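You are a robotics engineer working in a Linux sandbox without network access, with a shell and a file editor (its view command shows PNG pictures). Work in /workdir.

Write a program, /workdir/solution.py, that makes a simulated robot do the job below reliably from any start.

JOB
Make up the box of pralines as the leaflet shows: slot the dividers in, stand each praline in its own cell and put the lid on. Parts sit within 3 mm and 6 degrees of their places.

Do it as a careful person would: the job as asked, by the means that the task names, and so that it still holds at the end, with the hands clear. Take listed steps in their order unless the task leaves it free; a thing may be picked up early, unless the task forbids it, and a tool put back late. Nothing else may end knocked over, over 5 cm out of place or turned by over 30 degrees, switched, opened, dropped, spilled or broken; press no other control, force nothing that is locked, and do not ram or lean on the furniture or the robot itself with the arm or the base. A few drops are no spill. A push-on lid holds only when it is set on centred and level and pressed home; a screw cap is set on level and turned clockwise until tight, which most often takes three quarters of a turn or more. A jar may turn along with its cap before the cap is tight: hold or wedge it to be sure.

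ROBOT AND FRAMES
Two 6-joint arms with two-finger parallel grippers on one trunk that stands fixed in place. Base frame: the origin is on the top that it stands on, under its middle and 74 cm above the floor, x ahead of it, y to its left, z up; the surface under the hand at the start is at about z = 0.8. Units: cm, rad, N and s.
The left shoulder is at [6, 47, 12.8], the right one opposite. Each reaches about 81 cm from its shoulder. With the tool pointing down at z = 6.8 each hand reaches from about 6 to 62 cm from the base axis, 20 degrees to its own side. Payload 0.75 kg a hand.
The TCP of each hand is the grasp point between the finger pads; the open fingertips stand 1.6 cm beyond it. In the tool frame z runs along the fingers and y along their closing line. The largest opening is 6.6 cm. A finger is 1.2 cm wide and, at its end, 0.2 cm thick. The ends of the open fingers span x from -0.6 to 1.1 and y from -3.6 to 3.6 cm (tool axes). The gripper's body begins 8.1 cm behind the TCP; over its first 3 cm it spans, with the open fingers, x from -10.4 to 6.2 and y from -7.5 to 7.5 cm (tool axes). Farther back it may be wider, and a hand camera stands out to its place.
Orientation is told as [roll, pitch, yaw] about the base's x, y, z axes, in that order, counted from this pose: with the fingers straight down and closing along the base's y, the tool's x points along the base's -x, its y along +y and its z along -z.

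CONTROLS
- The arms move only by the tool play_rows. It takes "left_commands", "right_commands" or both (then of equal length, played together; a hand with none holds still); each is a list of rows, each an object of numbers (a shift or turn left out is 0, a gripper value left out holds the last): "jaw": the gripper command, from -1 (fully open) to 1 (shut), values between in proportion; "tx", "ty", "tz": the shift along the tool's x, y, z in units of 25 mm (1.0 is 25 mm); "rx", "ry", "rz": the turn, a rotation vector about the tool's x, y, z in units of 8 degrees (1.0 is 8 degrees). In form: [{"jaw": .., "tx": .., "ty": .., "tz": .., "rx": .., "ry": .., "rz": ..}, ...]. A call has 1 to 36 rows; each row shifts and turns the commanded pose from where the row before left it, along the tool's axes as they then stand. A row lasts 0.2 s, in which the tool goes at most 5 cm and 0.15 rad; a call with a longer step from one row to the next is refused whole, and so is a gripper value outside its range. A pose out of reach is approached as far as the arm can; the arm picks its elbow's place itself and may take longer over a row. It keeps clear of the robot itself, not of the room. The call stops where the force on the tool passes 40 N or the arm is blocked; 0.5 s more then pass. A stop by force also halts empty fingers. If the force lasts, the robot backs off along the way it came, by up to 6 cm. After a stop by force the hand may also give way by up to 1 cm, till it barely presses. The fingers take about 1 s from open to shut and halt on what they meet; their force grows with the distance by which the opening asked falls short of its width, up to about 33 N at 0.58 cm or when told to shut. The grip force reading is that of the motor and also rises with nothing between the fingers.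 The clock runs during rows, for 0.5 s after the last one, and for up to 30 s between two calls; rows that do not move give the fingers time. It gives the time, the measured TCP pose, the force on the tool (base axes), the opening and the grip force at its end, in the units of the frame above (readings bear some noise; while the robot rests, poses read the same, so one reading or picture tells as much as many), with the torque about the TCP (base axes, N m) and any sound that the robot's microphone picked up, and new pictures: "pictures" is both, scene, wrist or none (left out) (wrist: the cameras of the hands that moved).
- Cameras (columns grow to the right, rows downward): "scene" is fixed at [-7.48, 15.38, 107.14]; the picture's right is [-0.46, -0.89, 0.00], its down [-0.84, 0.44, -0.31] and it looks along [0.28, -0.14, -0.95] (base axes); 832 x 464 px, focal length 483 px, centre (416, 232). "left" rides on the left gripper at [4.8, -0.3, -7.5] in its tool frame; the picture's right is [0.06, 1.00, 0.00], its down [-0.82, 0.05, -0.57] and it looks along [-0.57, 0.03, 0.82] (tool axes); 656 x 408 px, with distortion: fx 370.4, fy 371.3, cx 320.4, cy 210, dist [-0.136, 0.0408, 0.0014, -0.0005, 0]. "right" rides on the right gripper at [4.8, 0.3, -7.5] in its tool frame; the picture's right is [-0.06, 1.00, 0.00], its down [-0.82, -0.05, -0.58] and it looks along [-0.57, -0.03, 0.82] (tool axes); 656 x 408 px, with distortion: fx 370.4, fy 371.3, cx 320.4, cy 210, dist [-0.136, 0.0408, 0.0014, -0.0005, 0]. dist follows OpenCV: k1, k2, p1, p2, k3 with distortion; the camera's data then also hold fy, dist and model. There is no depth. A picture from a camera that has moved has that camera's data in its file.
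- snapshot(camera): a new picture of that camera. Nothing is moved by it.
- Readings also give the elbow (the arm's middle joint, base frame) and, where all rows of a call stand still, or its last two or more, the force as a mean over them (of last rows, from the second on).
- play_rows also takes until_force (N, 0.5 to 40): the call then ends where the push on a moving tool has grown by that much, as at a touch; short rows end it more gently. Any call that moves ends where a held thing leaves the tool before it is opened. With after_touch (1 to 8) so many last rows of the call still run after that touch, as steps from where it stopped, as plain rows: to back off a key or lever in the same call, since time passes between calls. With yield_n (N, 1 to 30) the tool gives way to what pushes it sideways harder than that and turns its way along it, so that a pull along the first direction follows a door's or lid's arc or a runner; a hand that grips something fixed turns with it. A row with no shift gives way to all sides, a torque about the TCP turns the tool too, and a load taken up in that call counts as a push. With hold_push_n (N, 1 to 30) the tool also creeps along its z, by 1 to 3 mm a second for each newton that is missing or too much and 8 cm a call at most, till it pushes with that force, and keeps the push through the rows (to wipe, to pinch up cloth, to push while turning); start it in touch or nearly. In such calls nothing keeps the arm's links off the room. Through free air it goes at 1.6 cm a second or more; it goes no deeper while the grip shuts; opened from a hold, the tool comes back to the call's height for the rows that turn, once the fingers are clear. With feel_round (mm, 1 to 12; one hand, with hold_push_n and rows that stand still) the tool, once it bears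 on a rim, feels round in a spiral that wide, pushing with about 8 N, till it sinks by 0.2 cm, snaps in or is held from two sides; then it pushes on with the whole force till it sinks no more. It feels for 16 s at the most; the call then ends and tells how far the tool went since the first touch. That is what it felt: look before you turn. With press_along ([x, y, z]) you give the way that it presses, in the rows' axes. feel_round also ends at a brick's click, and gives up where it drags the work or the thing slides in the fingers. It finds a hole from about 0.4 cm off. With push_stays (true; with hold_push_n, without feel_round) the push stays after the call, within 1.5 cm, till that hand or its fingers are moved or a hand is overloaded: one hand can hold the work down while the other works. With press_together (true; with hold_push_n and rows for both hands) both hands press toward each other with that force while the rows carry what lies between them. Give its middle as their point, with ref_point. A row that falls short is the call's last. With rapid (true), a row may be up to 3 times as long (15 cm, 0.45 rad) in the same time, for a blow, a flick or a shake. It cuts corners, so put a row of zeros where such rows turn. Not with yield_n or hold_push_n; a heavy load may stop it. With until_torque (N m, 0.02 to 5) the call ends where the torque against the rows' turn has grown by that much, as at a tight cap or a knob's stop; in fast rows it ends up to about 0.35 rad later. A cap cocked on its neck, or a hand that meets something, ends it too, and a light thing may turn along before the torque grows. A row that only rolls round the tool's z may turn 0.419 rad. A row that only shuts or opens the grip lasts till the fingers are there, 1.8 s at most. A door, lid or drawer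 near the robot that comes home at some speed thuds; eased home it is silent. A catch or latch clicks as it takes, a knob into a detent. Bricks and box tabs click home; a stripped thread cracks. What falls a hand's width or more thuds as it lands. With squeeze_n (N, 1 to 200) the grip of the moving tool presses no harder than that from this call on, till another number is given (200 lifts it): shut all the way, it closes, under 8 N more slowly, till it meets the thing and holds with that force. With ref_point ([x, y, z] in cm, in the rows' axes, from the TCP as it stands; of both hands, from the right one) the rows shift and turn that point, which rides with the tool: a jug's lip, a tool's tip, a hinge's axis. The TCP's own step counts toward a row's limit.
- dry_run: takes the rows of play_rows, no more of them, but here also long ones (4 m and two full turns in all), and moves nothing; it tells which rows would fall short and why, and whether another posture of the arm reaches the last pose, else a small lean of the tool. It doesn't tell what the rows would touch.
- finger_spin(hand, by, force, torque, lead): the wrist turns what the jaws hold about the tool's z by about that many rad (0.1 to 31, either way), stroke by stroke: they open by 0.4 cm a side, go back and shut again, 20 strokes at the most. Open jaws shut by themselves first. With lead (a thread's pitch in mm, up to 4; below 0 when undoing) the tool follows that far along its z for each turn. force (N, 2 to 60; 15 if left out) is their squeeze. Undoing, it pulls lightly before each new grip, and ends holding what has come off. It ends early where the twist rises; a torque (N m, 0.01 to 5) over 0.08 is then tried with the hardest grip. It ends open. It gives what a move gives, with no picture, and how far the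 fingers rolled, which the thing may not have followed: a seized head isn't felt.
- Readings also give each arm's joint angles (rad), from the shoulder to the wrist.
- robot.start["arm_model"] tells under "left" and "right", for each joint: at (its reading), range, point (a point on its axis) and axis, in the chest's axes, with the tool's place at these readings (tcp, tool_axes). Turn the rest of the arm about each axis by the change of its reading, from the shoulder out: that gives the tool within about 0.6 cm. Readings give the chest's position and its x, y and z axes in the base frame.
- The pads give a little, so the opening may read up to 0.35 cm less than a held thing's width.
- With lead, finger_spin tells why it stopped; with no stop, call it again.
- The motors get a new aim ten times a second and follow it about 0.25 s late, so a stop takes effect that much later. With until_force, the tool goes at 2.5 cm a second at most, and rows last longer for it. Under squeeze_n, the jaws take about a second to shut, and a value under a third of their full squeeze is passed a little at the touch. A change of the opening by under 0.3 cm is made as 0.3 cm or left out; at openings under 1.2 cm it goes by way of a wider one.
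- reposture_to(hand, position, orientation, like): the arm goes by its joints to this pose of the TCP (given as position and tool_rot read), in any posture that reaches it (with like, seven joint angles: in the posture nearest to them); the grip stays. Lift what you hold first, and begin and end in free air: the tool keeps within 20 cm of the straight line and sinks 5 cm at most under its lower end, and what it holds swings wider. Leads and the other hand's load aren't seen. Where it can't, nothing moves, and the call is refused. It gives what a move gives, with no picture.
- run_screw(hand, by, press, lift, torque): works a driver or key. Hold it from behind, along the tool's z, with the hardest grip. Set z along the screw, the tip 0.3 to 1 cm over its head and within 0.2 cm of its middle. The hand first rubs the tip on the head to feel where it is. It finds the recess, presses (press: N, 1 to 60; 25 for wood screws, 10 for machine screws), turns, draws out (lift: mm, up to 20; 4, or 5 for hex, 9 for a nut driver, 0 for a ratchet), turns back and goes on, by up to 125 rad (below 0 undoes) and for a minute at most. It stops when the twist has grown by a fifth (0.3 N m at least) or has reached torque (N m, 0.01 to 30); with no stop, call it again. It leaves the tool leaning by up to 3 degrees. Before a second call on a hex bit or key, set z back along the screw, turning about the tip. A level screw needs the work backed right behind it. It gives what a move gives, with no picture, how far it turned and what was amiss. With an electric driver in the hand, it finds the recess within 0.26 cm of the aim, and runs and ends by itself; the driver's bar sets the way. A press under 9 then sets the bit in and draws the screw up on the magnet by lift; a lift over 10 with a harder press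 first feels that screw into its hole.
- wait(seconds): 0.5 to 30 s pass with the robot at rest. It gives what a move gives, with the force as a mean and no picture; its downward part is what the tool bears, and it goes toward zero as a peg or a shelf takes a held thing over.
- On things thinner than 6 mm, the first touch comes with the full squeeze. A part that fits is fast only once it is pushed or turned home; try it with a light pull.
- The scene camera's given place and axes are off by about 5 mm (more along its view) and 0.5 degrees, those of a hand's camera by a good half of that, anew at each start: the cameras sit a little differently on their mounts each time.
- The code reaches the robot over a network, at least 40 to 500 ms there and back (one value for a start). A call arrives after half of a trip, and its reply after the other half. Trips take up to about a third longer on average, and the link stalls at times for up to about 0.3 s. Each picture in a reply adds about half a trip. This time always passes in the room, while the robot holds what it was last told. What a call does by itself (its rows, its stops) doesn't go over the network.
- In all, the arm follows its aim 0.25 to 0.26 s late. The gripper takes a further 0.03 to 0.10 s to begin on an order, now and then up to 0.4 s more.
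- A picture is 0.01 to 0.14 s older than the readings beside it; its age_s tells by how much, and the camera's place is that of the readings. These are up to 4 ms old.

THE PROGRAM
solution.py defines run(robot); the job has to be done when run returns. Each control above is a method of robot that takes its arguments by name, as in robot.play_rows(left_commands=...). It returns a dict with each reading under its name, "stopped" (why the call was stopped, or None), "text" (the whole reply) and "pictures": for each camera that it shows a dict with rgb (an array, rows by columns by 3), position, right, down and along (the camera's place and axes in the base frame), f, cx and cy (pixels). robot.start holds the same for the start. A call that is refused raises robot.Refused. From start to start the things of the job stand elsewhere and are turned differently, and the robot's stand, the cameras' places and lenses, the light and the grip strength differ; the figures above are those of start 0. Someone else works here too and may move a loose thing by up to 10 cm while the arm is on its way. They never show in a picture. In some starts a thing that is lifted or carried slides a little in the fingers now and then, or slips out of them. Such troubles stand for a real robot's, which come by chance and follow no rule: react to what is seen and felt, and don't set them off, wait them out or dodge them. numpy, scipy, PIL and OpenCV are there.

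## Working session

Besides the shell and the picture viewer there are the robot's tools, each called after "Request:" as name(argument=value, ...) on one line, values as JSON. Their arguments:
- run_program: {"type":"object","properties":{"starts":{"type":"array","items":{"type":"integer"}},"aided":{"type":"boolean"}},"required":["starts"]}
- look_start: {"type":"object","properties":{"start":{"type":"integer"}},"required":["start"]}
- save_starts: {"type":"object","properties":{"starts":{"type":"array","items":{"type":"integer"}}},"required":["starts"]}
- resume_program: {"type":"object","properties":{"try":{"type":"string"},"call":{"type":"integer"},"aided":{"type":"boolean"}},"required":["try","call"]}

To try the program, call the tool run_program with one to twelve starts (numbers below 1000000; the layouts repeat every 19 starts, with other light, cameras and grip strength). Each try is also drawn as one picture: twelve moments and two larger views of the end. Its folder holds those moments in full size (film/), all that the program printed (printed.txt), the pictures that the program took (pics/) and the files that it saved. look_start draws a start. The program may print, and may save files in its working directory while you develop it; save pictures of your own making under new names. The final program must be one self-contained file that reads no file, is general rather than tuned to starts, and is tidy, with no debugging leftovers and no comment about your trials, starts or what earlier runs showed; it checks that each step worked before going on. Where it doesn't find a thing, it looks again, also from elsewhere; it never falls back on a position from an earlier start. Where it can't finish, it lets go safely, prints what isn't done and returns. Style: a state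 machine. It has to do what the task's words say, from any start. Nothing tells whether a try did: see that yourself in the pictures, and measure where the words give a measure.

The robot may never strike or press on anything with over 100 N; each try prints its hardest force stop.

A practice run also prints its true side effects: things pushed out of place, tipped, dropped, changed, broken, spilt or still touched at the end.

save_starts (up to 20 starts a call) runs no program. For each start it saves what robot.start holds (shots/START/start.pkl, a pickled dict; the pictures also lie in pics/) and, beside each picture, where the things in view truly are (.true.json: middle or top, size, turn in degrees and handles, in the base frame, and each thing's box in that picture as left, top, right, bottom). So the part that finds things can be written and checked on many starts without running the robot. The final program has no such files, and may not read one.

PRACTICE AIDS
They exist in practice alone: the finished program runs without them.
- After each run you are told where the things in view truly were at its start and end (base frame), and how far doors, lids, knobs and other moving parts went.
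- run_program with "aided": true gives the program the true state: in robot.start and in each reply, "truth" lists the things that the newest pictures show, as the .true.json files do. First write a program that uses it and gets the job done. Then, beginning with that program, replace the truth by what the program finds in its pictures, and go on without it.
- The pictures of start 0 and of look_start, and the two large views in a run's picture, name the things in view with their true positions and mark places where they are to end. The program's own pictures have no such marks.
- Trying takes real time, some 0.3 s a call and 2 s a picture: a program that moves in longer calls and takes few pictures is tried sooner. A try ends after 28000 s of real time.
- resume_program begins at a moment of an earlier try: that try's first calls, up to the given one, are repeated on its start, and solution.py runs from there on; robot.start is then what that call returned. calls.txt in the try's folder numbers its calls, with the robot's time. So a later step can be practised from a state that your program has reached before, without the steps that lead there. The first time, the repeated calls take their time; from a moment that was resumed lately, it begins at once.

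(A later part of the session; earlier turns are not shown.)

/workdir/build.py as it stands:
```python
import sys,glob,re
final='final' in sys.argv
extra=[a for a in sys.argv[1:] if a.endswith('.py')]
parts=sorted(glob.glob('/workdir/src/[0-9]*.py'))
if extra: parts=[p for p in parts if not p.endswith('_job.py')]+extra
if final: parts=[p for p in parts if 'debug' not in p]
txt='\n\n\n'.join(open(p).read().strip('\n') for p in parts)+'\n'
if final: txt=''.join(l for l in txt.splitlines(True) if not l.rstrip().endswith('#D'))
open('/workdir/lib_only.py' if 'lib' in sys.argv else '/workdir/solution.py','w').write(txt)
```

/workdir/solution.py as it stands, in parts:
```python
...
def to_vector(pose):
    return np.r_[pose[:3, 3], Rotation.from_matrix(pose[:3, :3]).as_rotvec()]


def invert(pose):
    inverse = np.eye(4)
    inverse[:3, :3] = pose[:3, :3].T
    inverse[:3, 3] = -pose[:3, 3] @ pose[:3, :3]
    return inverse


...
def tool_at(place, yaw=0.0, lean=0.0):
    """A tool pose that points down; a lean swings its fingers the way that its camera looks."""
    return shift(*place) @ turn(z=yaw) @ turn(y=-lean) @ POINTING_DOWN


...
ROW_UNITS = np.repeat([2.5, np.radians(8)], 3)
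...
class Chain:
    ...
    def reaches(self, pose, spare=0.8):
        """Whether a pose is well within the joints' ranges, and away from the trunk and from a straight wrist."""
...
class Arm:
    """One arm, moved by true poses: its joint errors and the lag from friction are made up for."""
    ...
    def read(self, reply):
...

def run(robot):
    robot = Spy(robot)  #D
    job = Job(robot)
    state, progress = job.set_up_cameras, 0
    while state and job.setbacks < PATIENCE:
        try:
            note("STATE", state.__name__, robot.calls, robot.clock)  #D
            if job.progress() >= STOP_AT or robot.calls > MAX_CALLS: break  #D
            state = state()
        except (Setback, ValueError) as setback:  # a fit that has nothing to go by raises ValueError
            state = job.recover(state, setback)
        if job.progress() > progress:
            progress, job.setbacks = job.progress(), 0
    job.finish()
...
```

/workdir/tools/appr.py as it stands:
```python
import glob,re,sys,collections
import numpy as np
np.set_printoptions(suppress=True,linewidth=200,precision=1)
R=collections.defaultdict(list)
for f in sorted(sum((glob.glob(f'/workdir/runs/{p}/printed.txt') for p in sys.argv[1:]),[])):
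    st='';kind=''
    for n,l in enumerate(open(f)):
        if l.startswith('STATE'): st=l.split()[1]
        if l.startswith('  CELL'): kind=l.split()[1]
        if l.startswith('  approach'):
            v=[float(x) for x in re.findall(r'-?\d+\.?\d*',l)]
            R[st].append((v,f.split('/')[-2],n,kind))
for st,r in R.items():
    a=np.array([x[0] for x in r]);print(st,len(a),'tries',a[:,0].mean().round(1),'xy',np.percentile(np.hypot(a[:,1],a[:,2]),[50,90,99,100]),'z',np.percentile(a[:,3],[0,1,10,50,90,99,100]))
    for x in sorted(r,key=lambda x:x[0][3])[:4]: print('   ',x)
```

Request:
run_program(starts=[38001,57001,57006,57004,57018,57011,57003,57005,57017,57000])

```text
start 38001: the program ran to its end; ended at 1589 s after 709 calls; force stops 0; side effects: none; picture: runs/034_start38001/film.png
truly, at the start (base frame, cm): long divider middle [10.9, 26.0, 1.7], turned -90.0 degrees; long divider middle [13.7, 26.0, 1.7], turned -90.0 degrees; short divider middle [16.5, 26.0, 1.7], turned -90.0 degrees; short divider middle [19.3, 26.0, 1.7], turned -90.0 degrees; short divider middle [22.1, 26.0, 1.7], turned -90.0 degrees; dark praline middle [36.3, -1.3, 1.2], turned -9.0 degrees; dark praline middle [6.1, -9.8, 1.2], turned 120.0 degrees; dark praline middle [24.8, -22.0, 2.6], turned 162.0 degrees; dark praline middle [35.2, -40.3, 1.2], turned -82.0 degrees; cherry praline middle [17.0, -34.1, 2.7], turned -167.0 degrees; cherry praline middle [39.0, -7.0, 1.3], turned -176.0 degrees; cherry praline middle [9.2, -28.2, 1.3], turned -84.0 degrees; cherry praline middle [33.6, -17.7, 1.3], turned 120.0 degrees; pistachio praline middle [39.1, -23.4, 1.2], turned 131.0 degrees; pistachio praline middle [6.8, -16.7, 1.2], turned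 10.0 degrees; layered praline middle [1.8, -23.1, 1.2], turned -84.0 degrees
truly, at the end (base frame, cm): long divider middle [23.0, 0.0, 2.1], turned -90.0 degrees; long divider middle [18.9, 0.0, 2.1], turned -90.0 degrees; short divider middle [20.9, -4.1, 2.1], turned 0.0 degrees; short divider middle [21.0, 0.0, 2.1], turned 0.0 degrees; short divider middle [20.9, 4.0, 2.1], turned 0.0 degrees; dark praline middle [17.1, 5.9, 2.4], turned 0.0 degrees; dark praline middle [20.9, 2.0, 2.4], turned -139.0 degrees; dark praline middle [21.1, -2.0, 2.4], turned 148.0 degrees; dark praline middle [25.0, -6.0, 2.4], turned -57.0 degrees; cherry praline middle [16.8, -6.2, 2.5], turned -169.0 degrees; cherry praline middle [24.9, 6.0, 2.5], turned -128.0 degrees; cherry praline middle [20.8, -6.0, 2.5], turned 141.0 degrees; cherry praline middle [20.9, 6.0, 2.5], turned 149.0 degrees; pistachio praline middle [25.0, -2.0, 2.4], turned 146.0 degrees; pistachio praline middle [17.0, 1.9, 2.4], turned 151.0 degrees; layered praline middle [25.0, 2.1, 2.4], turned -90.0 degrees

start 57001: the program ran to its end; ended at 1488 s after 665 calls; force stops 0; side effects: none; picture: runs/034_start57001/film.png
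truly, at the start (base frame, cm): long divider middle [10.9, 26.0, 1.7], turned -90.0 degrees; long divider middle [13.7, 26.0, 1.7], turned -90.0 degrees; short divider middle [16.5, 26.0, 1.7], turned -90.0 degrees; short divider middle [19.3, 26.0, 1.7], turned -90.0 degrees; short divider middle [22.1, 26.0, 1.7], turned -90.0 degrees; dark praline middle [36.3, -1.3, 1.2], turned -9.0 degrees; dark praline middle [6.1, -9.8, 1.2], turned 120.0 degrees; dark praline middle [24.8, -22.0, 2.6], turned 162.0 degrees; dark praline middle [35.2, -40.3, 1.2], turned -82.0 degrees; cherry praline middle [17.0, -34.1, 2.7], turned -167.0 degrees; cherry praline middle [39.0, -7.0, 1.3], turned -176.0 degrees; cherry praline middle [9.2, -28.2, 1.3], turned -84.0 degrees; cherry praline middle [33.6, -17.7, 1.3], turned 120.0 degrees; pistachio praline middle [39.1, -23.4, 1.2], turned 131.0 degrees; pistachio praline middle [6.8, -16.7, 1.2], turned 10.0 degrees; layered praline middle [1.8, -23.1, 1.2], turned -84.0 degrees
truly, at the end (base frame, cm): long divider middle [22.9, -0.1, 2.1], turned -90.0 degrees; long divider middle [19.0, -0.1, 2.1], turned -90.0 degrees; short divider middle [20.9, -4.0, 2.1], turned 0.0 degrees; short divider middle [20.9, -0.1, 2.1], turned 0.0 degrees; short divider middle [20.9, 4.0, 2.1], turned 0.0 degrees; dark praline middle [16.9, 5.8, 2.4], turned 1.0 degrees; dark praline middle [20.9, 1.9, 2.4], turned -166.0 degrees; dark praline middle [25.1, -6.1, 2.4], turned 156.0 degrees; dark praline middle [21.0, -2.1, 2.4], turned -53.0 degrees; cherry praline middle [20.9, -6.2, 2.5], turned -170.0 degrees; cherry praline middle [24.9, 5.9, 2.5], turned -132.0 degrees; cherry praline middle [16.9, -6.2, 2.5], turned -40.0 degrees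; cherry praline middle [21.0, 6.0, 2.5], turned 134.0 degrees; pistachio praline middle [25.0, -2.0, 2.4], turned 158.0 degrees; pistachio praline middle [16.9, 2.0, 2.4], turned 118.0 degrees; layered praline middle [25.0, 2.0, 2.4], turned -90.0 degrees

start 57006: the program ran to its end; ended at 1553 s after 630 calls; force stops 0; side effects: none; picture: runs/034_start57006/film.png
truly, at the start (base frame, cm): long divider middle [10.9, 26.0, 1.7], turned -90.0 degrees; long divider middle [13.7, 26.0, 1.7], turned -90.0 degrees; short divider middle [16.5, 26.0, 1.7], turned -90.0 degrees; short divider middle [19.3, 26.0, 1.7], turned -90.0 degrees; short divider middle [22.1, 26.0, 1.7], turned -90.0 degrees; dark praline middle [35.9, 2.3, 1.2], turned -173.0 degrees; dark praline middle [2.4, -22.4, 1.2], turned 40.0 degrees; dark praline middle [7.4, -10.9, 1.2], turned -153.0 degrees; dark praline middle [17.4, -15.1, 1.4], turned 0.0 degrees; cherry praline middle [24.3, -47.8, 1.3], turned 55.0 degrees; cherry praline middle [32.4, -40.7, 1.3], turned -16.0 degrees; cherry praline middle [39.3, -21.3, 1.3], turned 105.0 degrees; cherry praline middle [25.4, -28.9, 2.7], turned 44.0 degrees; pistachio praline middle [30.3, -13.8, 1.2], turned 119.0 degrees; pistachio praline middle [33.3, -25.8, 1.4], turned 90.0 degrees; layered praline middle [17.9, -31.1, 2.6], turned 165.0 degrees
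truly, at the end (base frame, cm): long divider middle [23.0, 0.0, 2.1], turned -90.0 degrees; long divider middle [19.0, 0.0, 2.1], turned -90.0 degrees; short divider middle [21.0, -3.9, 2.1], turned 0.0 degrees; short divider middle [21.0, 0.1, 2.1], turned 0.0 degrees; short divider middle [21.0, 4.1, 2.1], turned 0.0 degrees; dark praline middle [16.9, 6.0, 2.4], turned 158.0 degrees; dark praline middle [21.1, -2.0, 2.4], turned -6.0 degrees; dark praline middle [25.1, -5.9, 2.4], turned -138.0 degrees; dark praline middle [21.1, 2.1, 2.4], turned 29.0 degrees; cherry praline middle [20.9, 6.0, 2.5], turned 98.0 degrees; cherry praline middle [17.0, -5.9, 2.5], turned 30.0 degrees; cherry praline middle [25.0, 6.1, 2.5], turned 150.0 degrees; cherry praline middle [21.0, -6.0, 2.5], turned 48.0 degrees; pistachio praline middle [25.1, -1.9, 2.4], turned 57.0 degrees; pistachio praline middle [17.1, 2.1, 2.4], turned 147.0 degrees; layered praline middle [17.1, -2.0, 2.4], turned 180.0 degrees

start 57004: the program ran to its end; ended at 1376 s after 590 calls; force stops 0; side effects: none; picture: runs/034_start57004/film.png
truly, at the start (base frame, cm): long divider middle [15.9, 31.0, 1.7], turned -90.0 degrees; long divider middle [18.7, 31.0, 1.7], turned -90.0 degrees; short divider middle [21.5, 31.0, 1.7], turned -90.0 degrees; short divider middle [24.3, 31.0, 1.7], turned -90.0 degrees; short divider middle [27.1, 31.0, 1.7], turned -90.0 degrees; dark praline middle [7.9, 9.6, 1.2], turned -117.0 degrees; dark praline middle [29.0, -15.0, 2.6], turned 153.0 degrees; dark praline middle [6.1, -11.7, 1.2], turned -50.0 degrees; dark praline middle [21.9, -18.4, 2.6], turned 150.0 degrees; cherry praline middle [43.8, -25.0, 1.3], turned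 -77.0 degrees; cherry praline middle [38.2, 3.3, 1.3], turned 161.0 degrees; cherry praline middle [23.9, -41.5, 1.3], turned 25.0 degrees; cherry praline middle [9.5, -18.7, 1.3], turned -147.0 degrees; pistachio praline middle [13.4, 2.9, 1.2], turned 33.0 degrees; pistachio praline middle [37.4, 10.0, 1.2], turned -142.0 degrees; layered praline middle [27.7, -9.1, 1.2], turned 113.0 degrees
truly, at the end (base frame, cm): long divider middle [28.0, 5.0, 2.1], turned -90.0 degrees; long divider middle [24.0, 5.0, 2.1], turned -90.0 degrees; short divider middle [26.0, 1.0, 2.1], turned 0.0 degrees; short divider middle [26.0, 4.9, 2.1], turned 0.0 degrees; short divider middle [26.0, 9.0, 2.1], turned 0.0 degrees; dark praline middle [22.0, 10.9, 2.4], turned 166.0 degrees; dark praline middle [30.0, -1.0, 2.4], turned 150.0 degrees; dark praline middle [26.1, 7.0, 2.4], turned -38.0 degrees; dark praline middle [25.9, 3.0, 2.4], turned 133.0 degrees; cherry praline middle [22.0, -1.0, 2.5], turned -61.0 degrees; cherry praline middle [30.1, 11.0, 2.5], turned 161.0 degrees; cherry praline middle [25.9, -1.1, 2.5], turned 55.0 degrees; cherry praline middle [26.0, 11.0, 2.5], turned 169.0 degrees; pistachio praline middle [21.9, 6.9, 2.4], turned 61.0 degrees; pistachio praline middle [30.1, 2.9, 2.4], turned -171.0 degrees; layered praline middle [22.0, 3.1, 2.4], turned 90.0 degrees

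start 57018: the program ran to its end; ended at 2265 s after 935 calls; force stops 0; side effects: none; picture: runs/034_start57018/film.png
truly, at the start (base frame, cm): long divider middle [20.9, 36.0, 1.7], turned -90.0 degrees; long divider middle [23.7, 36.0, 1.7], turned -90.0 degrees; short divider middle [26.5, 36.0, 1.7], turned -90.0 degrees; short divider middle [29.3, 36.0, 1.7], turned -90.0 degrees; short divider middle [32.1, 36.0, 1.7], turned -90.0 degrees; dark praline middle [44.5, -15.1, 1.2], turned 1.0 degrees; dark praline middle [19.3, -22.3, 1.2], turned 80.0 degrees; dark praline middle [47.5, -15.6, 1.2], turned -23.0 degrees; dark praline middle [42.8, -0.9, 1.2], turned 5.0 degrees; cherry praline middle [47.2, -25.0, 1.3], turned -51.0 degrees; cherry praline middle [44.3, -34.7, 1.3], turned 86.0 degrees; cherry praline middle [17.0, -4.4, 1.3], turned 168.0 degrees; pistachio praline middle [17.5, 18.2, 1.2], turned 170.0 degrees; pistachio praline middle [15.1, -31.2, 1.2], turned 154.0 degrees; layered praline middle [29.9, -24.7, 2.6], turned 162.0 degrees; layered praline middle [36.1, -14.0, 2.6], turned 18.0 degrees
truly, at the end (base frame, cm): long divider middle [33.0, 10.1, 2.1], turned -90.0 degrees; long divider middle [29.0, 10.1, 2.1], turned -90.0 degrees; short divider middle [31.0, 6.1, 2.1], turned 0.0 degrees; short divider middle [31.0, 10.1, 2.1], turned 0.0 degrees; short divider middle [31.0, 14.0, 2.1], turned 0.0 degrees; dark praline middle [27.0, 16.0, 2.4], turned 21.0 degrees; dark praline middle [31.1, 8.0, 2.4], turned 100.0 degrees; dark praline middle [31.1, 12.1, 2.4], turned -15.0 degrees; dark praline middle [35.1, 4.0, 2.4], turned 21.0 degrees; cherry praline middle [31.0, 3.9, 2.5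], turned 174.0 degrees; cherry praline middle [27.0, 4.0, 2.5], turned 115.0 degrees; cherry praline middle [31.1, 16.0, 2.5], turned 120.0 degrees; cherry praline middle [34.9, 16.0, 2.5], turned 171.0 degrees; pistachio praline middle [27.0, 12.0, 2.4], turned -173.0 degrees; pistachio praline middle [35.1, 8.1, 2.4], turned 78.0 degrees; layered praline middle [35.0, 12.1, 2.4], turned 91.0 degrees

start 57011: the program ran to its end; ended at 1563 s after 648 calls; force stops 0; side effects: none; picture: runs/034_start57011/film.png
truly, at the start (base frame, cm): long divider middle [20.9, 36.0, 1.7], turned -90.0 degrees; long divider middle [23.7, 36.0, 1.7], turned -90.0 degrees; short divider middle [26.5, 36.0, 1.7], turned -90.0 degrees; short divider middle [29.3, 36.0, 1.7], turned -90.0 degrees; short divider middle [32.1, 36.0, 1.7], turned -90.0 degrees; dark praline middle [43.1, 6.2, 1.2], turned -36.0 degrees; dark praline middle [29.1, -10.0, 2.6], turned -3.0 degrees; dark praline middle [13.9, -23.1, 1.2], turned -167.0 degrees; dark praline middle [30.2, -23.2, 2.6], turned 36.0 degrees; cherry praline middle [49.7, 3.9, 1.3], turned 18.0 degrees; cherry praline middle [31.5, -36.2, 1.3], turned -45.0 degrees; cherry praline middle [47.0, -21.4, 1.4], turned -18.0 degrees; cherry praline middle [45.9, -32.3, 1.3], turned -178.0 degrees; pistachio praline middle [42.1, 21.9, 1.2], turned -12.0 degrees; pistachio praline middle [37.9, -2.4, 1.2], turned 14.0 degrees; layered praline middle [47.1, -11.3, 1.2], turned -17.0 degrees
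truly, at the end (base frame, cm): long divider middle [32.9, 9.9, 2.1], turned -90.0 degrees; long divider middle [29.0, 9.9, 2.1], turned -90.0 degrees; short divider middle [30.9, 5.9, 2.1], turned 0.0 degrees; short divider middle [30.9, 9.9, 2.1], turned 0.0 degrees; short divider middle [30.9, 13.9, 2.1], turned 0.0 degrees; dark praline middle [27.1, 15.9, 2.4], turned -52.0 degrees; dark praline middle [30.9, 11.9, 2.4], turned 26.0 degrees; dark praline middle [31.0, 8.0, 2.4], turned 178.0 degrees; dark praline middle [35.0, 4.0, 2.4], turned 38.0 degrees; cherry praline middle [35.1, 15.9, 2.5], turned 1.0 degrees; cherry praline middle [26.9, 3.8, 2.5], turned -60.0 degrees; cherry praline middle [31.0, 16.0, 2.5], turned -128.0 degrees; cherry praline middle [31.0, 3.8, 2.5], turned -117.0 degrees; pistachio praline middle [27.0, 11.8, 2.4], turned -41.0 degrees; pistachio praline middle [35.1, 8.1, 2.4], turned -15.0 degrees; layered praline middle [26.9, 8.0, 2.4], turned 0.0 degrees

start 57003: the program ran to its end; ended at 1488 s after 672 calls; force stops 0; side effects: none; picture: runs/034_start57003/film.png
truly, at the start (base frame, cm): long divider middle [20.9, 36.0, 1.7], turned -90.0 degrees; long divider middle [23.7, 36.0, 1.7], turned -90.0 degrees; short divider middle [26.5, 36.0, 1.7], turned -90.0 degrees; short divider middle [29.3, 36.0, 1.7], turned -90.0 degrees; short divider middle [32.1, 36.0, 1.7], turned -90.0 degrees; dark praline middle [18.4, -32.8, 1.2], turned 53.0 degrees; dark praline middle [25.8, -16.4, 2.6], turned 127.0 degrees; dark praline middle [12.0, -15.6, 1.2], turned 64.0 degrees; dark praline middle [49.0, -9.1, 1.2], turned 111.0 degrees; cherry praline middle [47.6, -2.4, 1.3], turned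 109.0 degrees; cherry praline middle [32.1, -3.9, 1.3], turned -52.0 degrees; cherry praline middle [42.5, -7.6, 1.5], turned -132.0 degrees; cherry praline middle [31.0, -26.0, 2.7], turned -56.0 degrees; pistachio praline middle [41.6, 14.6, 1.2], turned -95.0 degrees; pistachio praline middle [18.5, -27.1, 1.2], turned -56.0 degrees; layered praline middle [18.9, 2.7, 1.2], turned -28.0 degrees
truly, at the end (base frame, cm): long divider middle [33.0, 9.9, 2.1], turned -90.0 degrees; long divider middle [29.0, 9.9, 2.1], turned -90.0 degrees; short divider middle [31.0, 6.0, 2.1], turned 0.0 degrees; short divider middle [31.0, 9.9, 2.1], turned 0.0 degrees; short divider middle [31.0, 13.9, 2.1], turned 0.0 degrees; dark praline middle [31.0, 7.8, 2.4], turned 64.0 degrees; dark praline middle [31.1, 11.9, 2.4], turned 115.0 degrees; dark praline middle [35.2, 4.0, 2.4], turned 31.0 degrees; dark praline middle [27.1, 16.1, 2.4], turned -175.0 degrees; cherry praline middle [31.0, 3.8, 2.5], turned 121.0 degrees; cherry praline middle [35.0, 16.0, 2.5], turned -150.0 degrees; cherry praline middle [30.9, 16.0, 2.5], turned -31.0 degrees; cherry praline middle [26.9, 3.9, 2.5], turned -58.0 degrees; pistachio praline middle [27.1, 11.9, 2.4], turned -80.0 degrees; pistachio praline middle [35.0, 7.7, 2.4], turned -32.0 degrees; layered praline middle [35.0, 11.8, 2.4], turned -90.0 degrees

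start 57005: the program ran to its end; ended at 1247 s after 579 calls; force stops 0; side effects: none; picture: runs/034_start57005/film.png
truly, at the start (base frame, cm): long divider middle [20.9, 21.0, 1.7], turned -90.0 degrees; long divider middle [23.7, 21.0, 1.7], turned -90.0 degrees; short divider middle [26.5, 21.0, 1.7], turned -90.0 degrees; short divider middle [29.3, 21.0, 1.7], turned -90.0 degrees; short divider middle [32.1, 21.0, 1.7], turned -90.0 degrees; dark praline middle [33.0, -33.9, 2.6], turned 144.0 degrees; dark praline middle [49.4, -21.5, 1.2], turned 129.0 degrees; dark praline middle [38.7, -50.4, 1.2], turned -10.0 degrees; dark praline middle [43.7, -24.3, 1.2], turned 51.0 degrees; cherry praline middle [45.7, -43.5, 1.3], turned -121.0 degrees; cherry praline middle [26.3, -49.3, 1.3], turned 65.0 degrees; cherry praline middle [26.7, -28.8, 2.7], turned 169.0 degrees; cherry praline middle [34.1, -26.1, 2.7], turned 69.0 degrees; pistachio praline middle [18.1, -28.9, 1.2], turned -99.0 degrees; pistachio praline middle [50.3, -10.5, 1.2], turned 175.0 degrees; layered praline middle [32.7, -52.0, 1.2], turned 80.0 degrees
truly, at the end (base frame, cm): long divider middle [33.0, -5.0, 2.1], turned -90.0 degrees; long divider middle [29.0, -5.0, 2.1], turned -90.0 degrees; short divider middle [31.0, -9.0, 2.1], turned 0.0 degrees; short divider middle [31.0, -4.9, 2.1], turned 0.0 degrees; short divider middle [31.0, -0.9, 2.1], turned 0.0 degrees; dark praline middle [35.0, -11.0, 2.4], turned 157.0 degrees; dark praline middle [31.1, -3.0, 2.4], turned 177.0 degrees; dark praline middle [27.0, 1.0, 2.4], turned 56.0 degrees; dark praline middle [31.2, -6.9, 2.4], turned 83.0 degrees; cherry praline middle [35.0,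 1.1, 2.5], turned -44.0 degrees; cherry praline middle [27.1, -11.0, 2.5], turned 177.0 degrees; cherry praline middle [30.9, 1.1, 2.5], turned 169.0 degrees; cherry praline middle [31.0, -11.0, 2.5], turned 88.0 degrees; pistachio praline middle [35.1, -6.9, 2.4], turned -83.0 degrees; pistachio praline middle [27.1, -2.9, 2.4], turned -144.0 degrees; layered praline middle [27.0, -6.9, 2.4], turned -180.0 degrees

start 57017: the program ran to its end; ended at 1444 s after 601 calls; force stops 0; side effects: none; picture: runs/034_start57017/film.png
truly, at the start (base frame, cm): long divider middle [20.9, 21.0, 1.7], turned -90.0 degrees; long divider middle [23.7, 21.0, 1.7], turned -90.0 degrees; short divider middle [26.5, 21.0, 1.7], turned -90.0 degrees; short divider middle [29.3, 21.0, 1.7], turned -90.0 degrees; short divider middle [32.1, 21.0, 1.7], turned -90.0 degrees; dark praline middle [19.0, -22.2, 1.2], turned 19.0 degrees; dark praline middle [34.8, -48.7, 1.2], turned 77.0 degrees; dark praline middle [43.3, -50.9, 1.2], turned -57.0 degrees; dark praline middle [46.1, -42.0, 1.2], turned 8.0 degrees; cherry praline middle [11.8, -21.4, 1.3], turned -111.0 degrees; cherry praline middle [42.2, -18.4, 1.3], turned 144.0 degrees; cherry praline middle [23.9, -51.5, 1.3], turned -30.0 degrees; cherry praline middle [40.9, -40.5, 2.7], turned 50.0 degrees; pistachio praline middle [18.1, -35.3, 1.2], turned 41.0 degrees; pistachio praline middle [19.5, -15.4, 1.2], turned -32.0 degrees; layered praline middle [34.5, -30.1, 2.6], turned 103.0 degrees
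truly, at the end (base frame, cm): long divider middle [32.9, -5.1, 2.1], turned -90.0 degrees; long divider middle [29.0, -5.1, 2.1], turned -90.0 degrees; short divider middle [30.9, -9.1, 2.1], turned 0.0 degrees; short divider middle [31.0, -5.1, 2.1], turned 0.0 degrees; short divider middle [30.9, -1.1, 2.1], turned 0.0 degrees; dark praline middle [26.9, 1.0, 2.4], turned 60.0 degrees; dark praline middle [31.0, -3.1, 2.4], turned -159.0 degrees; dark praline middle [35.0, -11.1, 2.4], turned -10.0 degrees; dark praline middle [31.0, -7.1, 2.4], turned 52.0 degrees; cherry praline middle [30.9, 0.8, 2.5], turned -134.0 degrees; cherry praline middle [27.0, -11.1, 2.5], turned 128.0 degrees; cherry praline middle [34.9, 0.8, 2.5], turned 31.0 degrees; cherry praline middle [31.0, -11.1, 2.5], turned 86.0 degrees; pistachio praline middle [27.0, -3.0, 2.4], turned 56.0 degrees; pistachio praline middle [35.1, -7.1, 2.4], turned -43.0 degrees; layered praline middle [26.8, -7.1, 2.4], turned 90.0 degrees

start 57000: the program ran to its end; ended at 1777 s after 683 calls; force stops 0; side effects: none; picture: runs/034_start57000/film.png
truly, at the start (base frame, cm): long divider middle [20.9, 31.0, 1.7], turned -90.0 degrees; long divider middle [23.7, 31.0, 1.7], turned -90.0 degrees; short divider middle [26.5, 31.0, 1.7], turned -90.0 degrees; short divider middle [29.3, 31.0, 1.7], turned -90.0 degrees; short divider middle [32.1, 31.0, 1.7], turned -90.0 degrees; dark praline middle [13.5, -9.5, 1.2], turned 8.0 degrees; dark praline middle [36.5, -27.0, 2.6], turned -129.0 degrees; dark praline middle [39.9, -42.5, 1.2], turned -64.0 degrees; dark praline middle [16.5, -14.7, 1.2], turned -20.0 degrees; cherry praline middle [19.0, -22.3,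 1.3], turned -70.0 degrees; cherry praline middle [48.6, 0.2, 1.3], turned -151.0 degrees; cherry praline middle [16.0, -0.1, 1.3], turned 27.0 degrees; cherry praline middle [35.2, -36.3, 2.7], turned 89.0 degrees; pistachio praline middle [17.4, 9.4, 1.2], turned -39.0 degrees; pistachio praline middle [14.3, -31.7, 1.2], turned 60.0 degrees; layered praline middle [25.1, -23.9, 2.6], turned -87.0 degrees
truly, at the end (base frame, cm): long divider middle [33.0, 5.0, 2.1], turned -90.0 degrees; long divider middle [29.0, 5.0, 2.1], turned -90.0 degrees; short divider middle [30.9, 1.0, 2.1], turned 0.0 degrees; short divider middle [30.9, 4.9, 2.1], turned 0.0 degrees; short divider middle [31.0, 9.0, 2.1], turned 0.0 degrees; dark praline middle [30.9, 3.1, 2.4], turned -40.0 degrees; dark praline middle [31.1, 7.0, 2.4], turned -119.0 degrees; dark praline middle [35.0, -1.1, 2.4], turned -32.0 degrees; dark praline middle [27.0, 11.1, 2.4], turned 8.0 degrees; cherry praline middle [30.9, -1.0, 2.5], turned -29.0 degrees; cherry praline middle [30.9, 11.0, 2.5], turned -151.0 degrees; cherry praline middle [35.0, 11.0, 2.5], turned 57.0 degrees; cherry praline middle [26.9, -1.0, 2.5], turned 120.0 degrees; pistachio praline middle [26.9, 7.0, 2.4], turned -10.0 degrees; pistachio praline middle [35.0, 3.0, 2.4], turned 43.0 degrees; layered praline middle [34.9, 7.0, 2.4], turned -91.0 degrees
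```

```bash
cd /workdir; for r in runs/034_*; do echo "== $r"; grep -E "^Setback|^Not done|made up|VALUE" $r/printed.txt | cut -c1-220 | uniq -c; done; python tools/appr.py '034*' | cut -c1-150; grep -E "CELL|AUDIT" runs/034_start57003/printed.txt | cut -c1-130 | tail -24
```

```text
== runs/034_start38001
      1 Setback: the divider did not go into its slots
      1 The box is made up.
== runs/034_start57000
      1 Setback: the divider did not go into its slots
      1 The box is made up.
== runs/034_start57001
      2 Setback: the dark praline is not where it was
      2 Setback: the fingers do not hold the layered praline
      1 The box is made up.
== runs/034_start57003
      1 The box is made up.
== runs/034_start57004
      1 The box is made up.
== runs/034_start57005
      1 Setback: the dark praline is not where it was
      1 The box is made up.
== runs/034_start57006
      1 Setback: the divider did not go into its slots
      1 Setback: the dark praline is not where it was
      1 The box is made up.
== runs/034_start57011
      1 Setback: a layered praline is out of reach
      2 Setback: the layered praline is not where it was
      1 Setback: the right arm was stopped: row 16 (row 16: the arm would meet the robot's body; short by 1.5 cm and 0.017 rad)
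      1 Setback: the right arm was stopped: row 14 (row 14: the arm would meet the robot's body; short by 1.4 cm and 0.017 rad)
      1 Setback: the right arm was stopped: row 15 (row 15: the arm would meet the robot's body; short by 1.3 cm and 0.017 rad)
      1 Setback: the right arm was stopped: row 15 (row 15: the arm would meet the robot's body; short by 1.2 cm and 0.017 rad)
      1 Setback: the right arm was stopped: row 14 (row 14: the arm would meet the robot's body; short by 1.4 cm and 0.017 rad)
      1 Setback: the right arm was stopped: row 15 (row 15: the arm would meet the robot's body; short by 1.4 cm and 0.017 rad)
      1 Setback: the right arm was stopped: row 14 (row 14: the arm would meet the robot's body; short by 1.0 cm and 0.017 rad)
      1 Setback: the right arm was stopped: row 14 (row 14: the arm would meet the robot's body; short by 1.8 cm and 0.035 rad)
      1 Setback: the right arm was stopped: row 15 (row 15: the arm would meet the robot's body; short by 1.2 cm and 0.017 rad)
      1 Setback: the right arm was stopped: row 16 (row 16: the arm would meet the robot's body; short by 1.3 cm and 0.017 rad)
      1 Setback: the right arm was stopped: row 14 (row 14: the arm would meet the robot's body; short by 1.5 cm and 0.017 rad)
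      1 Setback: the right arm was stopped: row 15 (row 15: the arm would meet the robot's body; short by 1.1 cm and 0.017 rad)
      1 Setback: the right arm was stopped: row 15 (row 15: the arm would meet the robot's body; short by 1.4 cm and 0.017 rad)
      1 Setback: the right arm was stopped: row 15 (row 15: the arm would meet the robot's body; short by 1.3 cm and 0.017 rad)
      1 Setback: the right arm was stopped: row 15 (row 15: the arm would meet the robot's body; short by 1.2 cm and 0.017 rad)
      1 Setback: the right arm was stopped: row 15 (row 15: the arm would meet the robot's body; short by 1.4 cm and 0.017 rad)
      1 Setback: the right arm was stopped: row 15 (row 15: the arm would meet the robot's body; short by 1.3 cm and 0.017 rad)
      1 Setback: the right arm was stopped: row 14 (row 14: the arm would meet the robot's body; short by 1.7 cm and 0.035 rad)
      1 Setback: the right arm was stopped: row 14 (row 14: the arm would meet the robot's body; short by 1.1 cm and 0.017 rad)
      1 Setback: the right arm was stopped: row 15 (row 15: the arm would meet the robot's body; short by 1.7 cm and 0.035 rad)
      1 Setback: the right arm was stopped: row 14 (row 14: the arm would meet the robot's body; short by 1.4 cm and 0.017 rad)
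      1 Not done: pralines not in their cells: 1; lid not on: 1
== runs/034_start57017
      2 Setback: the divider did not go into its slots
      1 Setback: the layered praline is not where it was
      1 The box is made up.
== runs/034_start57018
      1 Setback: the dark praline has moved
      1 Setback: the right arm was stopped: stopped in row 1 (right hand): the held thing left the tool; the commanded pose is now the measured one
      1 Setback: the dark praline slipped out of the fingers
      1 Setback: no dark praline is in sight
      2 Setback: the lid has slid in the fingers
      1 The box is made up.
take_divider 50 tries 1.3 xy [0.8 1.2 1.5 1.5] z [-1.6 -1.5 -1.1 -0.3  0.4  1.4  1.5]
    ([1.0, -0.09, 0.48, -1.55, -0.18, 0.1, 0.01], '034_start57005', 75, '')
    ([1.0, -0.75, 1.08, -1.38, 0.34, 0.04, 0.0], '034_start57005', 57, '')
    ([1.0, -0.18, 0.85, -1.26, 0.19, -0.04, -0.25], '034_start57001', 38, '')
    ([3.0, 0.38, 0.57, -1.17, -0.01, -0.2, -0.03], '034_start38001', 38, '')
slot_divider 55 tries 2.2 xy [0.6 0.9 1.3 1.4] z [-1.7 -1.7 -1.4 -0.4  0.5  1.1  1.4]
    ([2.0, -0.19, 0.66, -1.73, 0.2, -0.09, -0.22], '034_start57001', 64, '')
    ([1.0, -0.12, 0.14, -1.6, 0.08, 0.23, 0.21], '034_start57004', 82, '')
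    ([3.0, -0.59, -0.59, -1.57, 0.14, -0.21, -0.19], '034_start38001', 27, '')
    ([1.0, -0.09, 0.3, -1.53, 0.33, 0.21, 0.22], '034_start57003', 83, '')
take 151 tries 1.5 xy [0.7 1.1 1.4 1.6] z [-2.2 -1.8 -1.  -0.1  0.7  1.9  2.4]
    ([2.0, -0.82, 0.93, -2.18, 0.33, -0.24, -0.01], '034_start57000', 196, 'dark')
    ([1.0, 0.28, -0.71, -1.89, -0.07, 0.15, -0.16], '034_start57011', 278, 'cherry')
    ([1.0, 0.05, -0.53, -1.75, -0.28, 0.1, 0.1], '034_start57005', 426, 'layered')
    ([1.0, 0.17, -0.35, -1.67, -0.1, 0.08, -0.21], '034_start57018', 296, 'dark')
put 137 tries 2.6 xy [0.5 1.  2.  5. ] z [-2.2 -1.8 -1.2 -0.1  1.   2.   7.4]
    ([5.0, 0.5, -0.94, -2.16, -0.01, 0.08, -0.03], '034_start57004', 270, 'cherry')
    ([4.0, -0.1, 0.26, -1.89, -0.4, 0.2, 0.01], '034_start57018', 465, 'cherry')
    ([1.0, 0.06, -0.22, -1.75, 0.24, 0.17, -0.24], '034_start38001', 363, 'pistachio')
    ([1.0, 0.08, 0.09, -1.73, -0.35, 0.03, -0.08], '034_start57006', 222, 'dark')
centre 24 tries 2.5 xy [0.6 0.8 1.5 1.6] z [-1.4 -1.4 -0.8 -0.2  0.3  1.   1.1]
    ([3.0, -0.6, 0.12, -1.44, 0.09, -0.14, -0.01], '034_start57000', 383, 'layered')
    ([4.0, 0.07, 0.38, -1.44, 0.08, -0.07, 0.33], '034_start57004', 134, 'dark')
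    ([4.0, -0.25, -0.72, -0.89, 0.01, -0.06, 0.06], '034_start57000', 374, 'layered')
    ([2.0, -0.36, -0.34, -0.73, -0.03, 0.04, 0.09], '034_start57018', 181, 'dark')
put_lid 11 tries 3.1 xy [0.6 0.8 1.6 1.7] z [-1.1 -1.1 -0.9  0.1  1.9  1.9  1.9]
    ([5.0, 1.4, 0.97, -1.13, -0.01, 0.08, 0.09], '034_start57017', 450, 'layered')
    ([4.0, -0.52, -0.0, -0.93, -0.14, 0.15, -0.1], '034_start57018', 657, 'pistachio')
    ([2.0, -0.16, 0.79, -0.8, 0.09, -0.05, 0.11], '034_start38001', 521, 'dark')
    ([2.0, -0.48, 0.14, -0.17, -0.11, -0.01, -0.09], '034_start57004', 450, 'dark')
  CELL cherry praline (0.0, -6.0) 111 5.65 [ 0.48 -0.72  0.07  0.    0.    0.  ] [5.65 5.71 0.74]
  CELL cherry praline (4.0, 6.0) 119 4.2 [0.27 0.78 0.37 0.   0.   0.  ] [4.2  4.18 2.55]
  CELL cherry praline (0.0, 6.0) 137 4.25 [-0.9   0.75  0.3   0.    0.    0.  ] [4.25 4.31 0.93]
  CELL pistachio praline (-4.0, 2.0) 145 8.01 [0.33 0.93 2.94 0.   0.   0.  ] [8.01 8.16 0.57]
  CELL pistachio praline (4.0, -2.0) 153 8.4 [ 1.79 -0.92  2.15  0.    0.    0.  ] [8.4  8.39 0.09]
  CELL pistachio praline (4.0, -2.0) 157 7.71 [0.85 1.54 3.42 0.   0.   0.  ] [7.71 7.79 0.6 ]
  CELL layered praline (-4.0, -2.0) 165 9.01 [-0.68 -1.1   2.08  0.    0.    0.  ] [9.01 9.21 0.45]
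  CELL layered praline (4.0, 2.0) 173 7.84 [-0.23 -0.28  2.84  0.    0.    0.09] [7.84 8.33 1.32]
  AUDIT dark praline (4.0, -6.0) 174 3.24 [-0.42  2.38  1.99 -0.   -0.    0.  ] [3.24 3.91 6.83]
  AUDIT dark praline (0.0, -2.0) 174 3.64 [-0.29  0.18  1.39  0.    0.    0.  ] [3.64 5.07 4.68]
  AUDIT dark praline (0.0, 2.0) 174 3.85 [-0.33 -0.55  1.43  0.    0.    0.  ] [3.85 5.47 4.77]
  AUDIT dark praline (-4.0, 6.0) 174 4.23 [0.74 1.65 0.46 0.   0.   0.  ] [4.23 5.84 6.05]
  AUDIT cherry praline (-4.0, -6.0) 174 2.07 [-0.89  0.39  0.69  0.    0.    0.  ] [ 2.07  2.49 53.96]
  AUDIT cherry praline (0.0, -6.0) 174 2.83 [ 0.13 -0.29  0.68  0.    0.    0.  ] [ 2.83  3.21 50.87]
  AUDIT cherry praline (4.0, 6.0) 174 3.25 [-0.    0.6   0.65  0.    0.    0.  ] [ 3.25  3.49 36.41]
  AUDIT cherry praline (0.0, 6.0) 174 3.64 [-1.02  0.53  0.9   0.    0.    0.  ] [ 3.64  4.1  28.96]
  AUDIT pistachio praline (-4.0, 2.0) 174 6.89 [0.35 1.17 3.32 0.   0.   0.  ] [6.89 6.93 1.14]
  AUDIT pistachio praline (4.0, -2.0) 174 5.49 [-0.22  2.24  3.08  0.    0.    0.  ] [5.49 6.05 2.57]
  AUDIT layered praline (-4.0, -2.0) 174 5.65 [-1.14  1.74  2.11  0.    0.    1.29] [5.65 6.41 2.31]
  AUDIT layered praline (4.0, 2.0) 174 5.21 [-1.23  0.03  2.2   0.    0.    0.24] [5.21 5.47 2.29]
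  CELL layered praline (-4.0, -2.0) 179 8.79 [-0.89  1.2   3.13  0.    0.   -0.16] [8.79 9.09 1.14]
  CELL pistachio praline (4.0, -2.0) 182 7.67 [0.82 1.65 3.38 0.   0.   0.  ] [7.67 7.81 0.7 ]
  CELL pistachio praline (4.0, -2.0) 186 7.96 [-0.42 -0.56  3.27  0.    0.    0.  ] [7.96 8.01 0.38]
  CELL dark praline (4.0, -6.0) 189 4.15 [0.89 1.51 2.62 0.   0.   0.  ] [4.15 5.49 3.12]
```

```bash
cd /workdir && grep -n "things" runs/034_start57011/printed.txt | cut -c1-1500; n=$(grep -n "out of reach" runs/034_start57011/printed.txt | head -1 | cut -d: -f1); sed -n "$((n-28)),$((n+30))p" runs/034_start57011/printed.txt | cut -c1-260
```

```text
14:things [('la', 61, array([ 16., -29.])), ('la', 51, array([ 48., -11.])), ('li', 49, array([52., 42.])), ('da', 33, array([ 31., -23.])), ('da', 30, array([43.,  7.])), ('pi', 28, array([38., -2.])), ('da', 27, array([ 15., -23.])), ('pi', 20, array([42., 22.])), ('da', 15, array([ 30., -10.])), ('ch', 15, array([50.,  5.])), ('ch', 13, array([ 32., -36.])), ('ch', 11, array([ 47., -32.])), ('ch', 7, array([ 48., -21.])), ('da', 6, array([40.,  8.])), ('li', 5, array([32.,  5.])), ('li', 3, array([28., -3.])), ('la', 3, array([ 13., -45.])), ('li', 2, array([27.,  5.])), ('la', 2, array([51., -1.]))]
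  before 148 8.86 [-0.32  0.01 -0.03  0.05 -0.01  0.05]
  approach 1 [-0.05  0.08 -1.02 -0.3   0.13 -0.  ]
  grip 2.27 4.4 tips 1.39
STATE lift 509 1201.3
STATE put 510 1203.3
  held 149 5.61 2.27 [ 0.04  0.14 -1.04  0.06  0.01 -0.01]
  locate box 149 0.94 103 [ 1.33  0.74 -0.21]
  approach 4 [ 0.47 -0.21 -0.81 -0.03 -0.09 -0.11]
  down 0.1 [-0.61 -0.05 -1.24] [2.5, 5.6, 2.9]
STATE release 517 1221.7
STATE choose 519 1226.0
STATE check_cell 519 1226.0
  locate box 150 0.93 82 [1.16 0.55 0.54]
  locate box 151 0.81 95 [ 1.15  0.54 -0.35]
  locate box 152 0.8 146 [1.15 0.65 0.66]
  CELL layered praline (-4.0, -2.0) 152 9.41 [-2.93 -0.7   1.59  0.    0.    0.12] [9.41 9.43 0.4 ]
STATE centre 526 1238.9
  locate box 153 0.88 174 [1.45 0.86 1.35]
  approach 2 [ 0.5  -0.09 -0.2   0.03 -0.02 -0.05]
  centre left 0.5 2.27 4.5
STATE check_cell 536 1271.7
  locate box 154 0.93 164 [1.06 1.04 1.35]
  locate box 155 0.9 208 [1.75 0.99 1.16]
  locate box 156 0.93 147 [ 0.83 -0.55  1.2 ]
  CELL layered praline (-4.0, -2.0) 156 11.86 [-0.99  1.02  1.87  0.    0.    0.25] [11.86 12.33  0.86]
STATE choose 543 1287.2
STATE inspect 543 1287.2
  unreachable [52.78 -6.15  1.15] 7.23
Setback: a layered praline is out of reach
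STATE choose 543 1287.2
STATE inspect 543 1287.2
  confirm 157 [('la', 0.1, array([29.68, -4.68,  0.96]), 17)]
  expected [29.64 -4.89  1.13]
Setback: the layered praline is not where it was
STATE look_around 551 1309.5
STATE choose 553 1315.1
STATE inspect 553 1315.1
  confirm 161 [('la', -3.0, array([ 15.47, -29.72,   1.18]), 88)]
  expected [ 15.96 -28.97   1.34]
Setback: the layered praline is not where it was
STATE look_around 560 1330.3
STATE choose 562 1336.2
STATE inspect 562 1336.2
Setback: the right arm was stopped: row 16 (row 16: the arm would meet the robot's body; short by 1.5 cm and 0.017 rad)
STATE inspect 566 1344.7
Setback: the right arm was stopped: row 14 (row 14: the arm would meet the robot's body; short by 1.4 cm and 0.017 rad)
STATE inspect 570 1354.0
Setback: the right arm was stopped: row 15 (row 15: the arm would meet the robot's body; short by 1.3 cm and 0.017 rad)
STATE inspect 574 1365.6
Setback: the right arm was stopped: row 15 (row 15: the arm would meet the robot's body; short by 1.2 cm and 0.017 rad)
STATE inspect 578 1377.2
Setback: the right arm was stopped: row 14 (row 14: the arm would meet the robot's body; short by 1.4 cm and 0.017 rad)
STATE inspect 582 1386.5
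Setback: the right arm was stopped: row 15 (row 15: the arm would meet the robot's body; short by 1.4 cm and 0.017 rad)
STATE inspect 586 1398.2
Setback: the right arm was stopped: row 14 (row 14: the arm would meet the robot's body; short by 1.0 cm and 0.017 rad)
STATE inspect 590 1409.7
Setback: the right arm was stopped: row 14 (row 14: the arm would meet the robot's body; short by 1.8 cm and 0.035 rad)
STATE inspect 594 1419.0
```

View /workdir/runs/034_start57011/film.png

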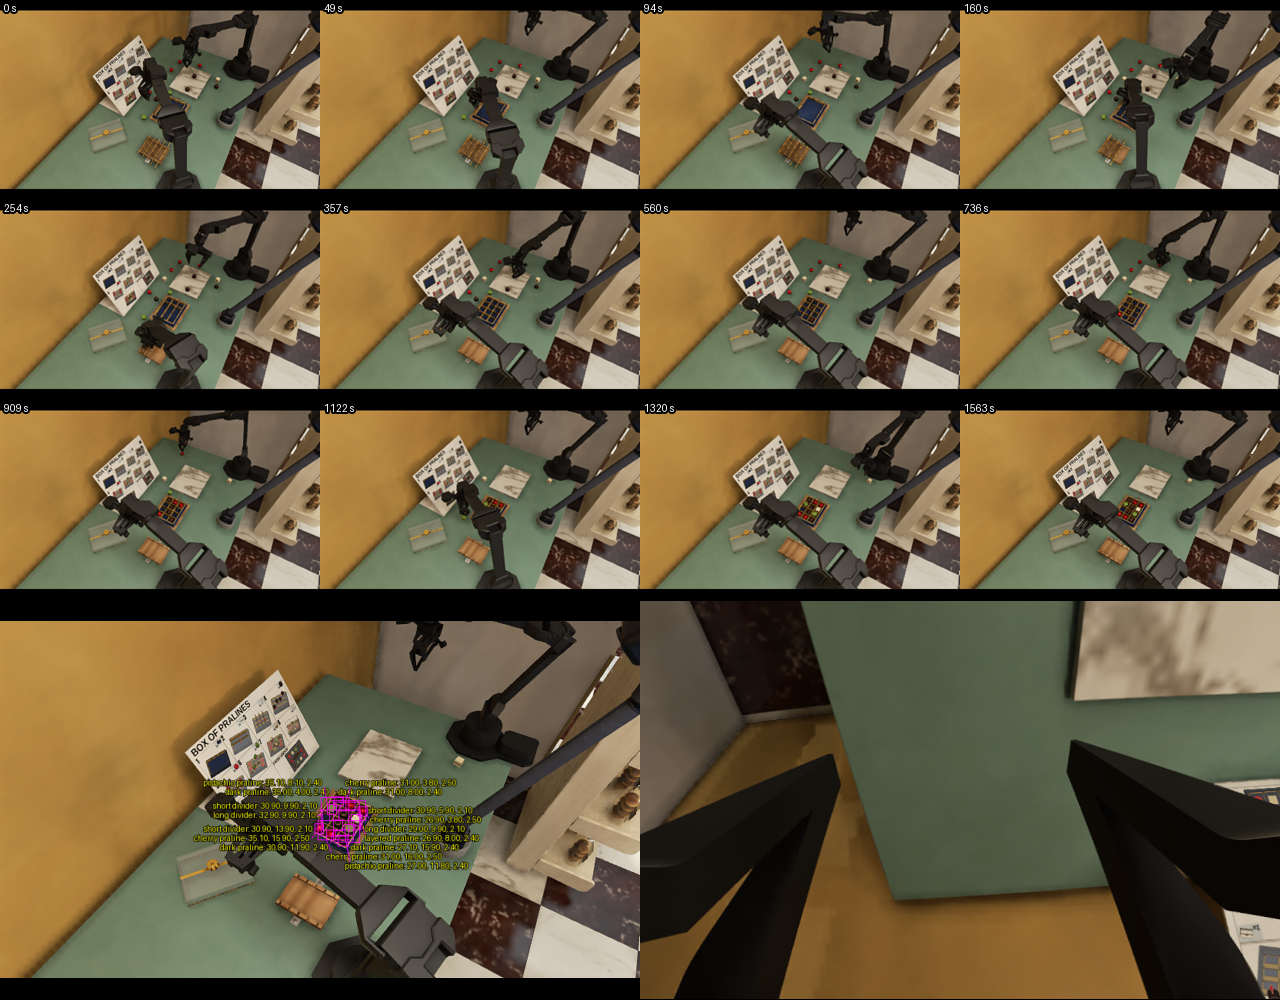

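```bash
cd /workdir && cat > /tmp/probe_tail.py <<'E'


def run(robot):
    import pickle, re
    rng = np.random.default_rng(2)
    out = []
    arms = [Arm(robot, "right"), Arm(robot, "left")]
    while len(out) < 1200:
        arm = arms[len(out) % 5 == 4]
        z = rng.uniform(2, 14) if rng.random() < 0.6 else rng.uniform(14, 32)
        twist, lean = rng.uniform(-2.5, 2.5), rng.uniform(-0.7, 0.75)
        angle = -arm.side * rng.uniform(-0.5, 1.0 if rng.random() < 0.5 else 2.2)
        far = 34 if abs(angle) < 1.0 else 26
        poses = [tool_at(arm.chain.shoulder * [1, 1, 0] + [30 * np.cos(angle * s), 30 * np.sin(angle * s), 15], (angle + twist) * s, 0) for s in (0.33, 0.66, 1)]
        for radius in np.linspace(far, 5, 33):
            place = arm.chain.shoulder * [1, 1, 0] + [radius * np.cos(angle), radius * np.sin(angle), z]
            poses.append(tool_at(place, angle + twist, lean))
        if not any(arm.chain.reaches(p) for p in poses[3:]):
            continue
        rows, last = [], arm.reading
        for pose in poses:
            rows.append(dict(zip(("tx", "ty", "tz", "rx", "ry", "rz"), (to_vector(invert(last) @ pose) / ROW_UNITS).tolist())))
            last = pose
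        try:
            text = robot.dry_run(**{f"{arm.name}_commands": rows})["text"]
        except robot.Refused as e:
            text = "refused " + str(e)
        out.append((arm.name, np.array(poses), text))
    pickle.dump((out, robot.start["arm_model"], robot.start["chest position"]), open("probe.pkl", "wb"))
E
python build.py final; python - <<'E'
s=open('solution.py').read()
open('solution.py','w').write(s[:s.index('def run(robot)')]+open('/tmp/probe_tail.py').read())
E
grep -E "plan|confirm" runs/034_start57011/printed.txt | cut -c1-200
```

```text
  confirm 55 [('da', 10.1, array([ 30.71, -22.8 ,   2.61]), 0)]
  plan right 0.61 (4.0, -6.0) [34.96  4.45  2.33] open 4.78 [0.05] [array([-0.11, -9.  , -0.71]), array([ -2.24,  -8.72, -14.38])]
  confirm 63 [('da', 10.4, array([42.85,  6.86,  1.07]), 0)]
  plan left 0.07 (-4.0, 6.0) [26.7  16.27  2.33] open 4.79 [0.05] [array([-0.  , -0.  , 18.72]), array([-0.  , -0.  , 12.19])]
  confirm 71 [('da', 10.0, array([ 14.45, -23.09,   1.29]), 0), ('la', 5.7, array([ 15.96, -28.97,   1.34]), 0)]
  plan right 2.14 (0.0, -2.0) [30.87  8.36  2.33] open 4.79 [0.03] [array([-0.44, -8.99, -2.79]), array([ -3.01,  -8.48, -19.56])]
  confirm 79 [('da', 9.5, array([29.08, -9.52,  2.32]), 0)]
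  plan left 2.15 (0.0, 2.0) [30.78 12.36  2.33] open 4.79 [0.06] [array([-0.61, -8.98, -3.86]), array([ 1.66, -8.84, 10.66])]
  confirm 87 [('ch', 4.6, array([49.57,  4.63,  1.12]), 0)]
  plan left 2.22 (4.0, 6.0) [34.7  16.44  2.45] open 4.81 [0.] [array([  4.74, -17.36,  15.27]), array([  0.96, -17.97,   3.05])]
  confirm 95 [('ch', 3.7, array([ 32.49, -35.78,   1.12]), 0)]
  plan right 0.22 (-4.0, -6.0) [26.96  4.27  2.45] open 4.81 [0.] [array([ 0.  , -0.  , 37.23]), array([ -0.  ,  -0.  , -21.43])]
  confirm 103 [('ch', 3.8, array([ 46.78, -31.53,   0.95]), 0)]
  plan right 0.74 (0.0, -6.0) [30.96  4.36  2.45] open 4.81 [0.] [array([ -5.28,  -7.29, -35.96]), array([ -2.76,  -8.57, -17.84])]
  confirm 111 [('ch', 4.4, array([ 47.57, -20.55,   1.17]), 123)]
  plan right 52.92 None [ 50.   -39.     1.58] open 4.98 [58.81] [array([   9.53,  -22.03, -156.61]), array([41.42, -6.97, 80.45])]
  confirm 116 [('ch', 4.1, array([ 49.67, -40.94,   0.99]), 0), ('ch', 0.1, array([ 49.35, -39.75,   2.96]), 0)]
  plan right 7.69 None [ 14.   -12.     1.25] open 4.8 [0.] [array([ 0.  ,  0.  , -7.07]), array([  0.  ,   0.  , -17.01])]
  confirm 121 [('ch', 4.4, array([ 13.85, -11.92,   0.8 ]), 0)]
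  plan left 2.13 (0.0, 6.0) [30.7  16.36  2.45] open 4.8 [0.] [array([-0.88, -8.96, -5.61]), array([ 1.15, -8.93,  7.37])]
  confirm 129 [('pi', 8.8, array([37.9 , -1.84,  1.2 ]), 0)]
  plan right 4.99 (4.0, -2.0) [34.87  8.44  2.33] open 3.97 [0.02] [array([  6.47, -16.8 ,  21.05]), array([ -5.06, -17.28, -16.31])]
  confirm 137 [('pi', 9.7, array([41.62, 22.56,  1.24]), 0)]
  plan left 0.4 (-4.0, 2.0) [26.78 12.27  2.33] open 4.77 [0.01] [array([-0.  , -0.  , 19.79]), array([-0.  , -0.  , 15.25])]
  confirm 145 [('la', 11.4, array([ 47.34, -10.52,   1.14]), 0)]
  plan right 1.54 (-4.0, -2.0) [26.87  8.27  2.34] open 4.34 [0.] [array([ 4.81, -7.61, 32.29]), array([ 3.41, -8.3 , 21.95])]
  confirm 157 [('la', 0.1, array([29.68, -4.68,  0.96]), 17)]
  confirm 161 [('la', -3.0, array([ 15.47, -29.72,   1.18]), 88)]
```

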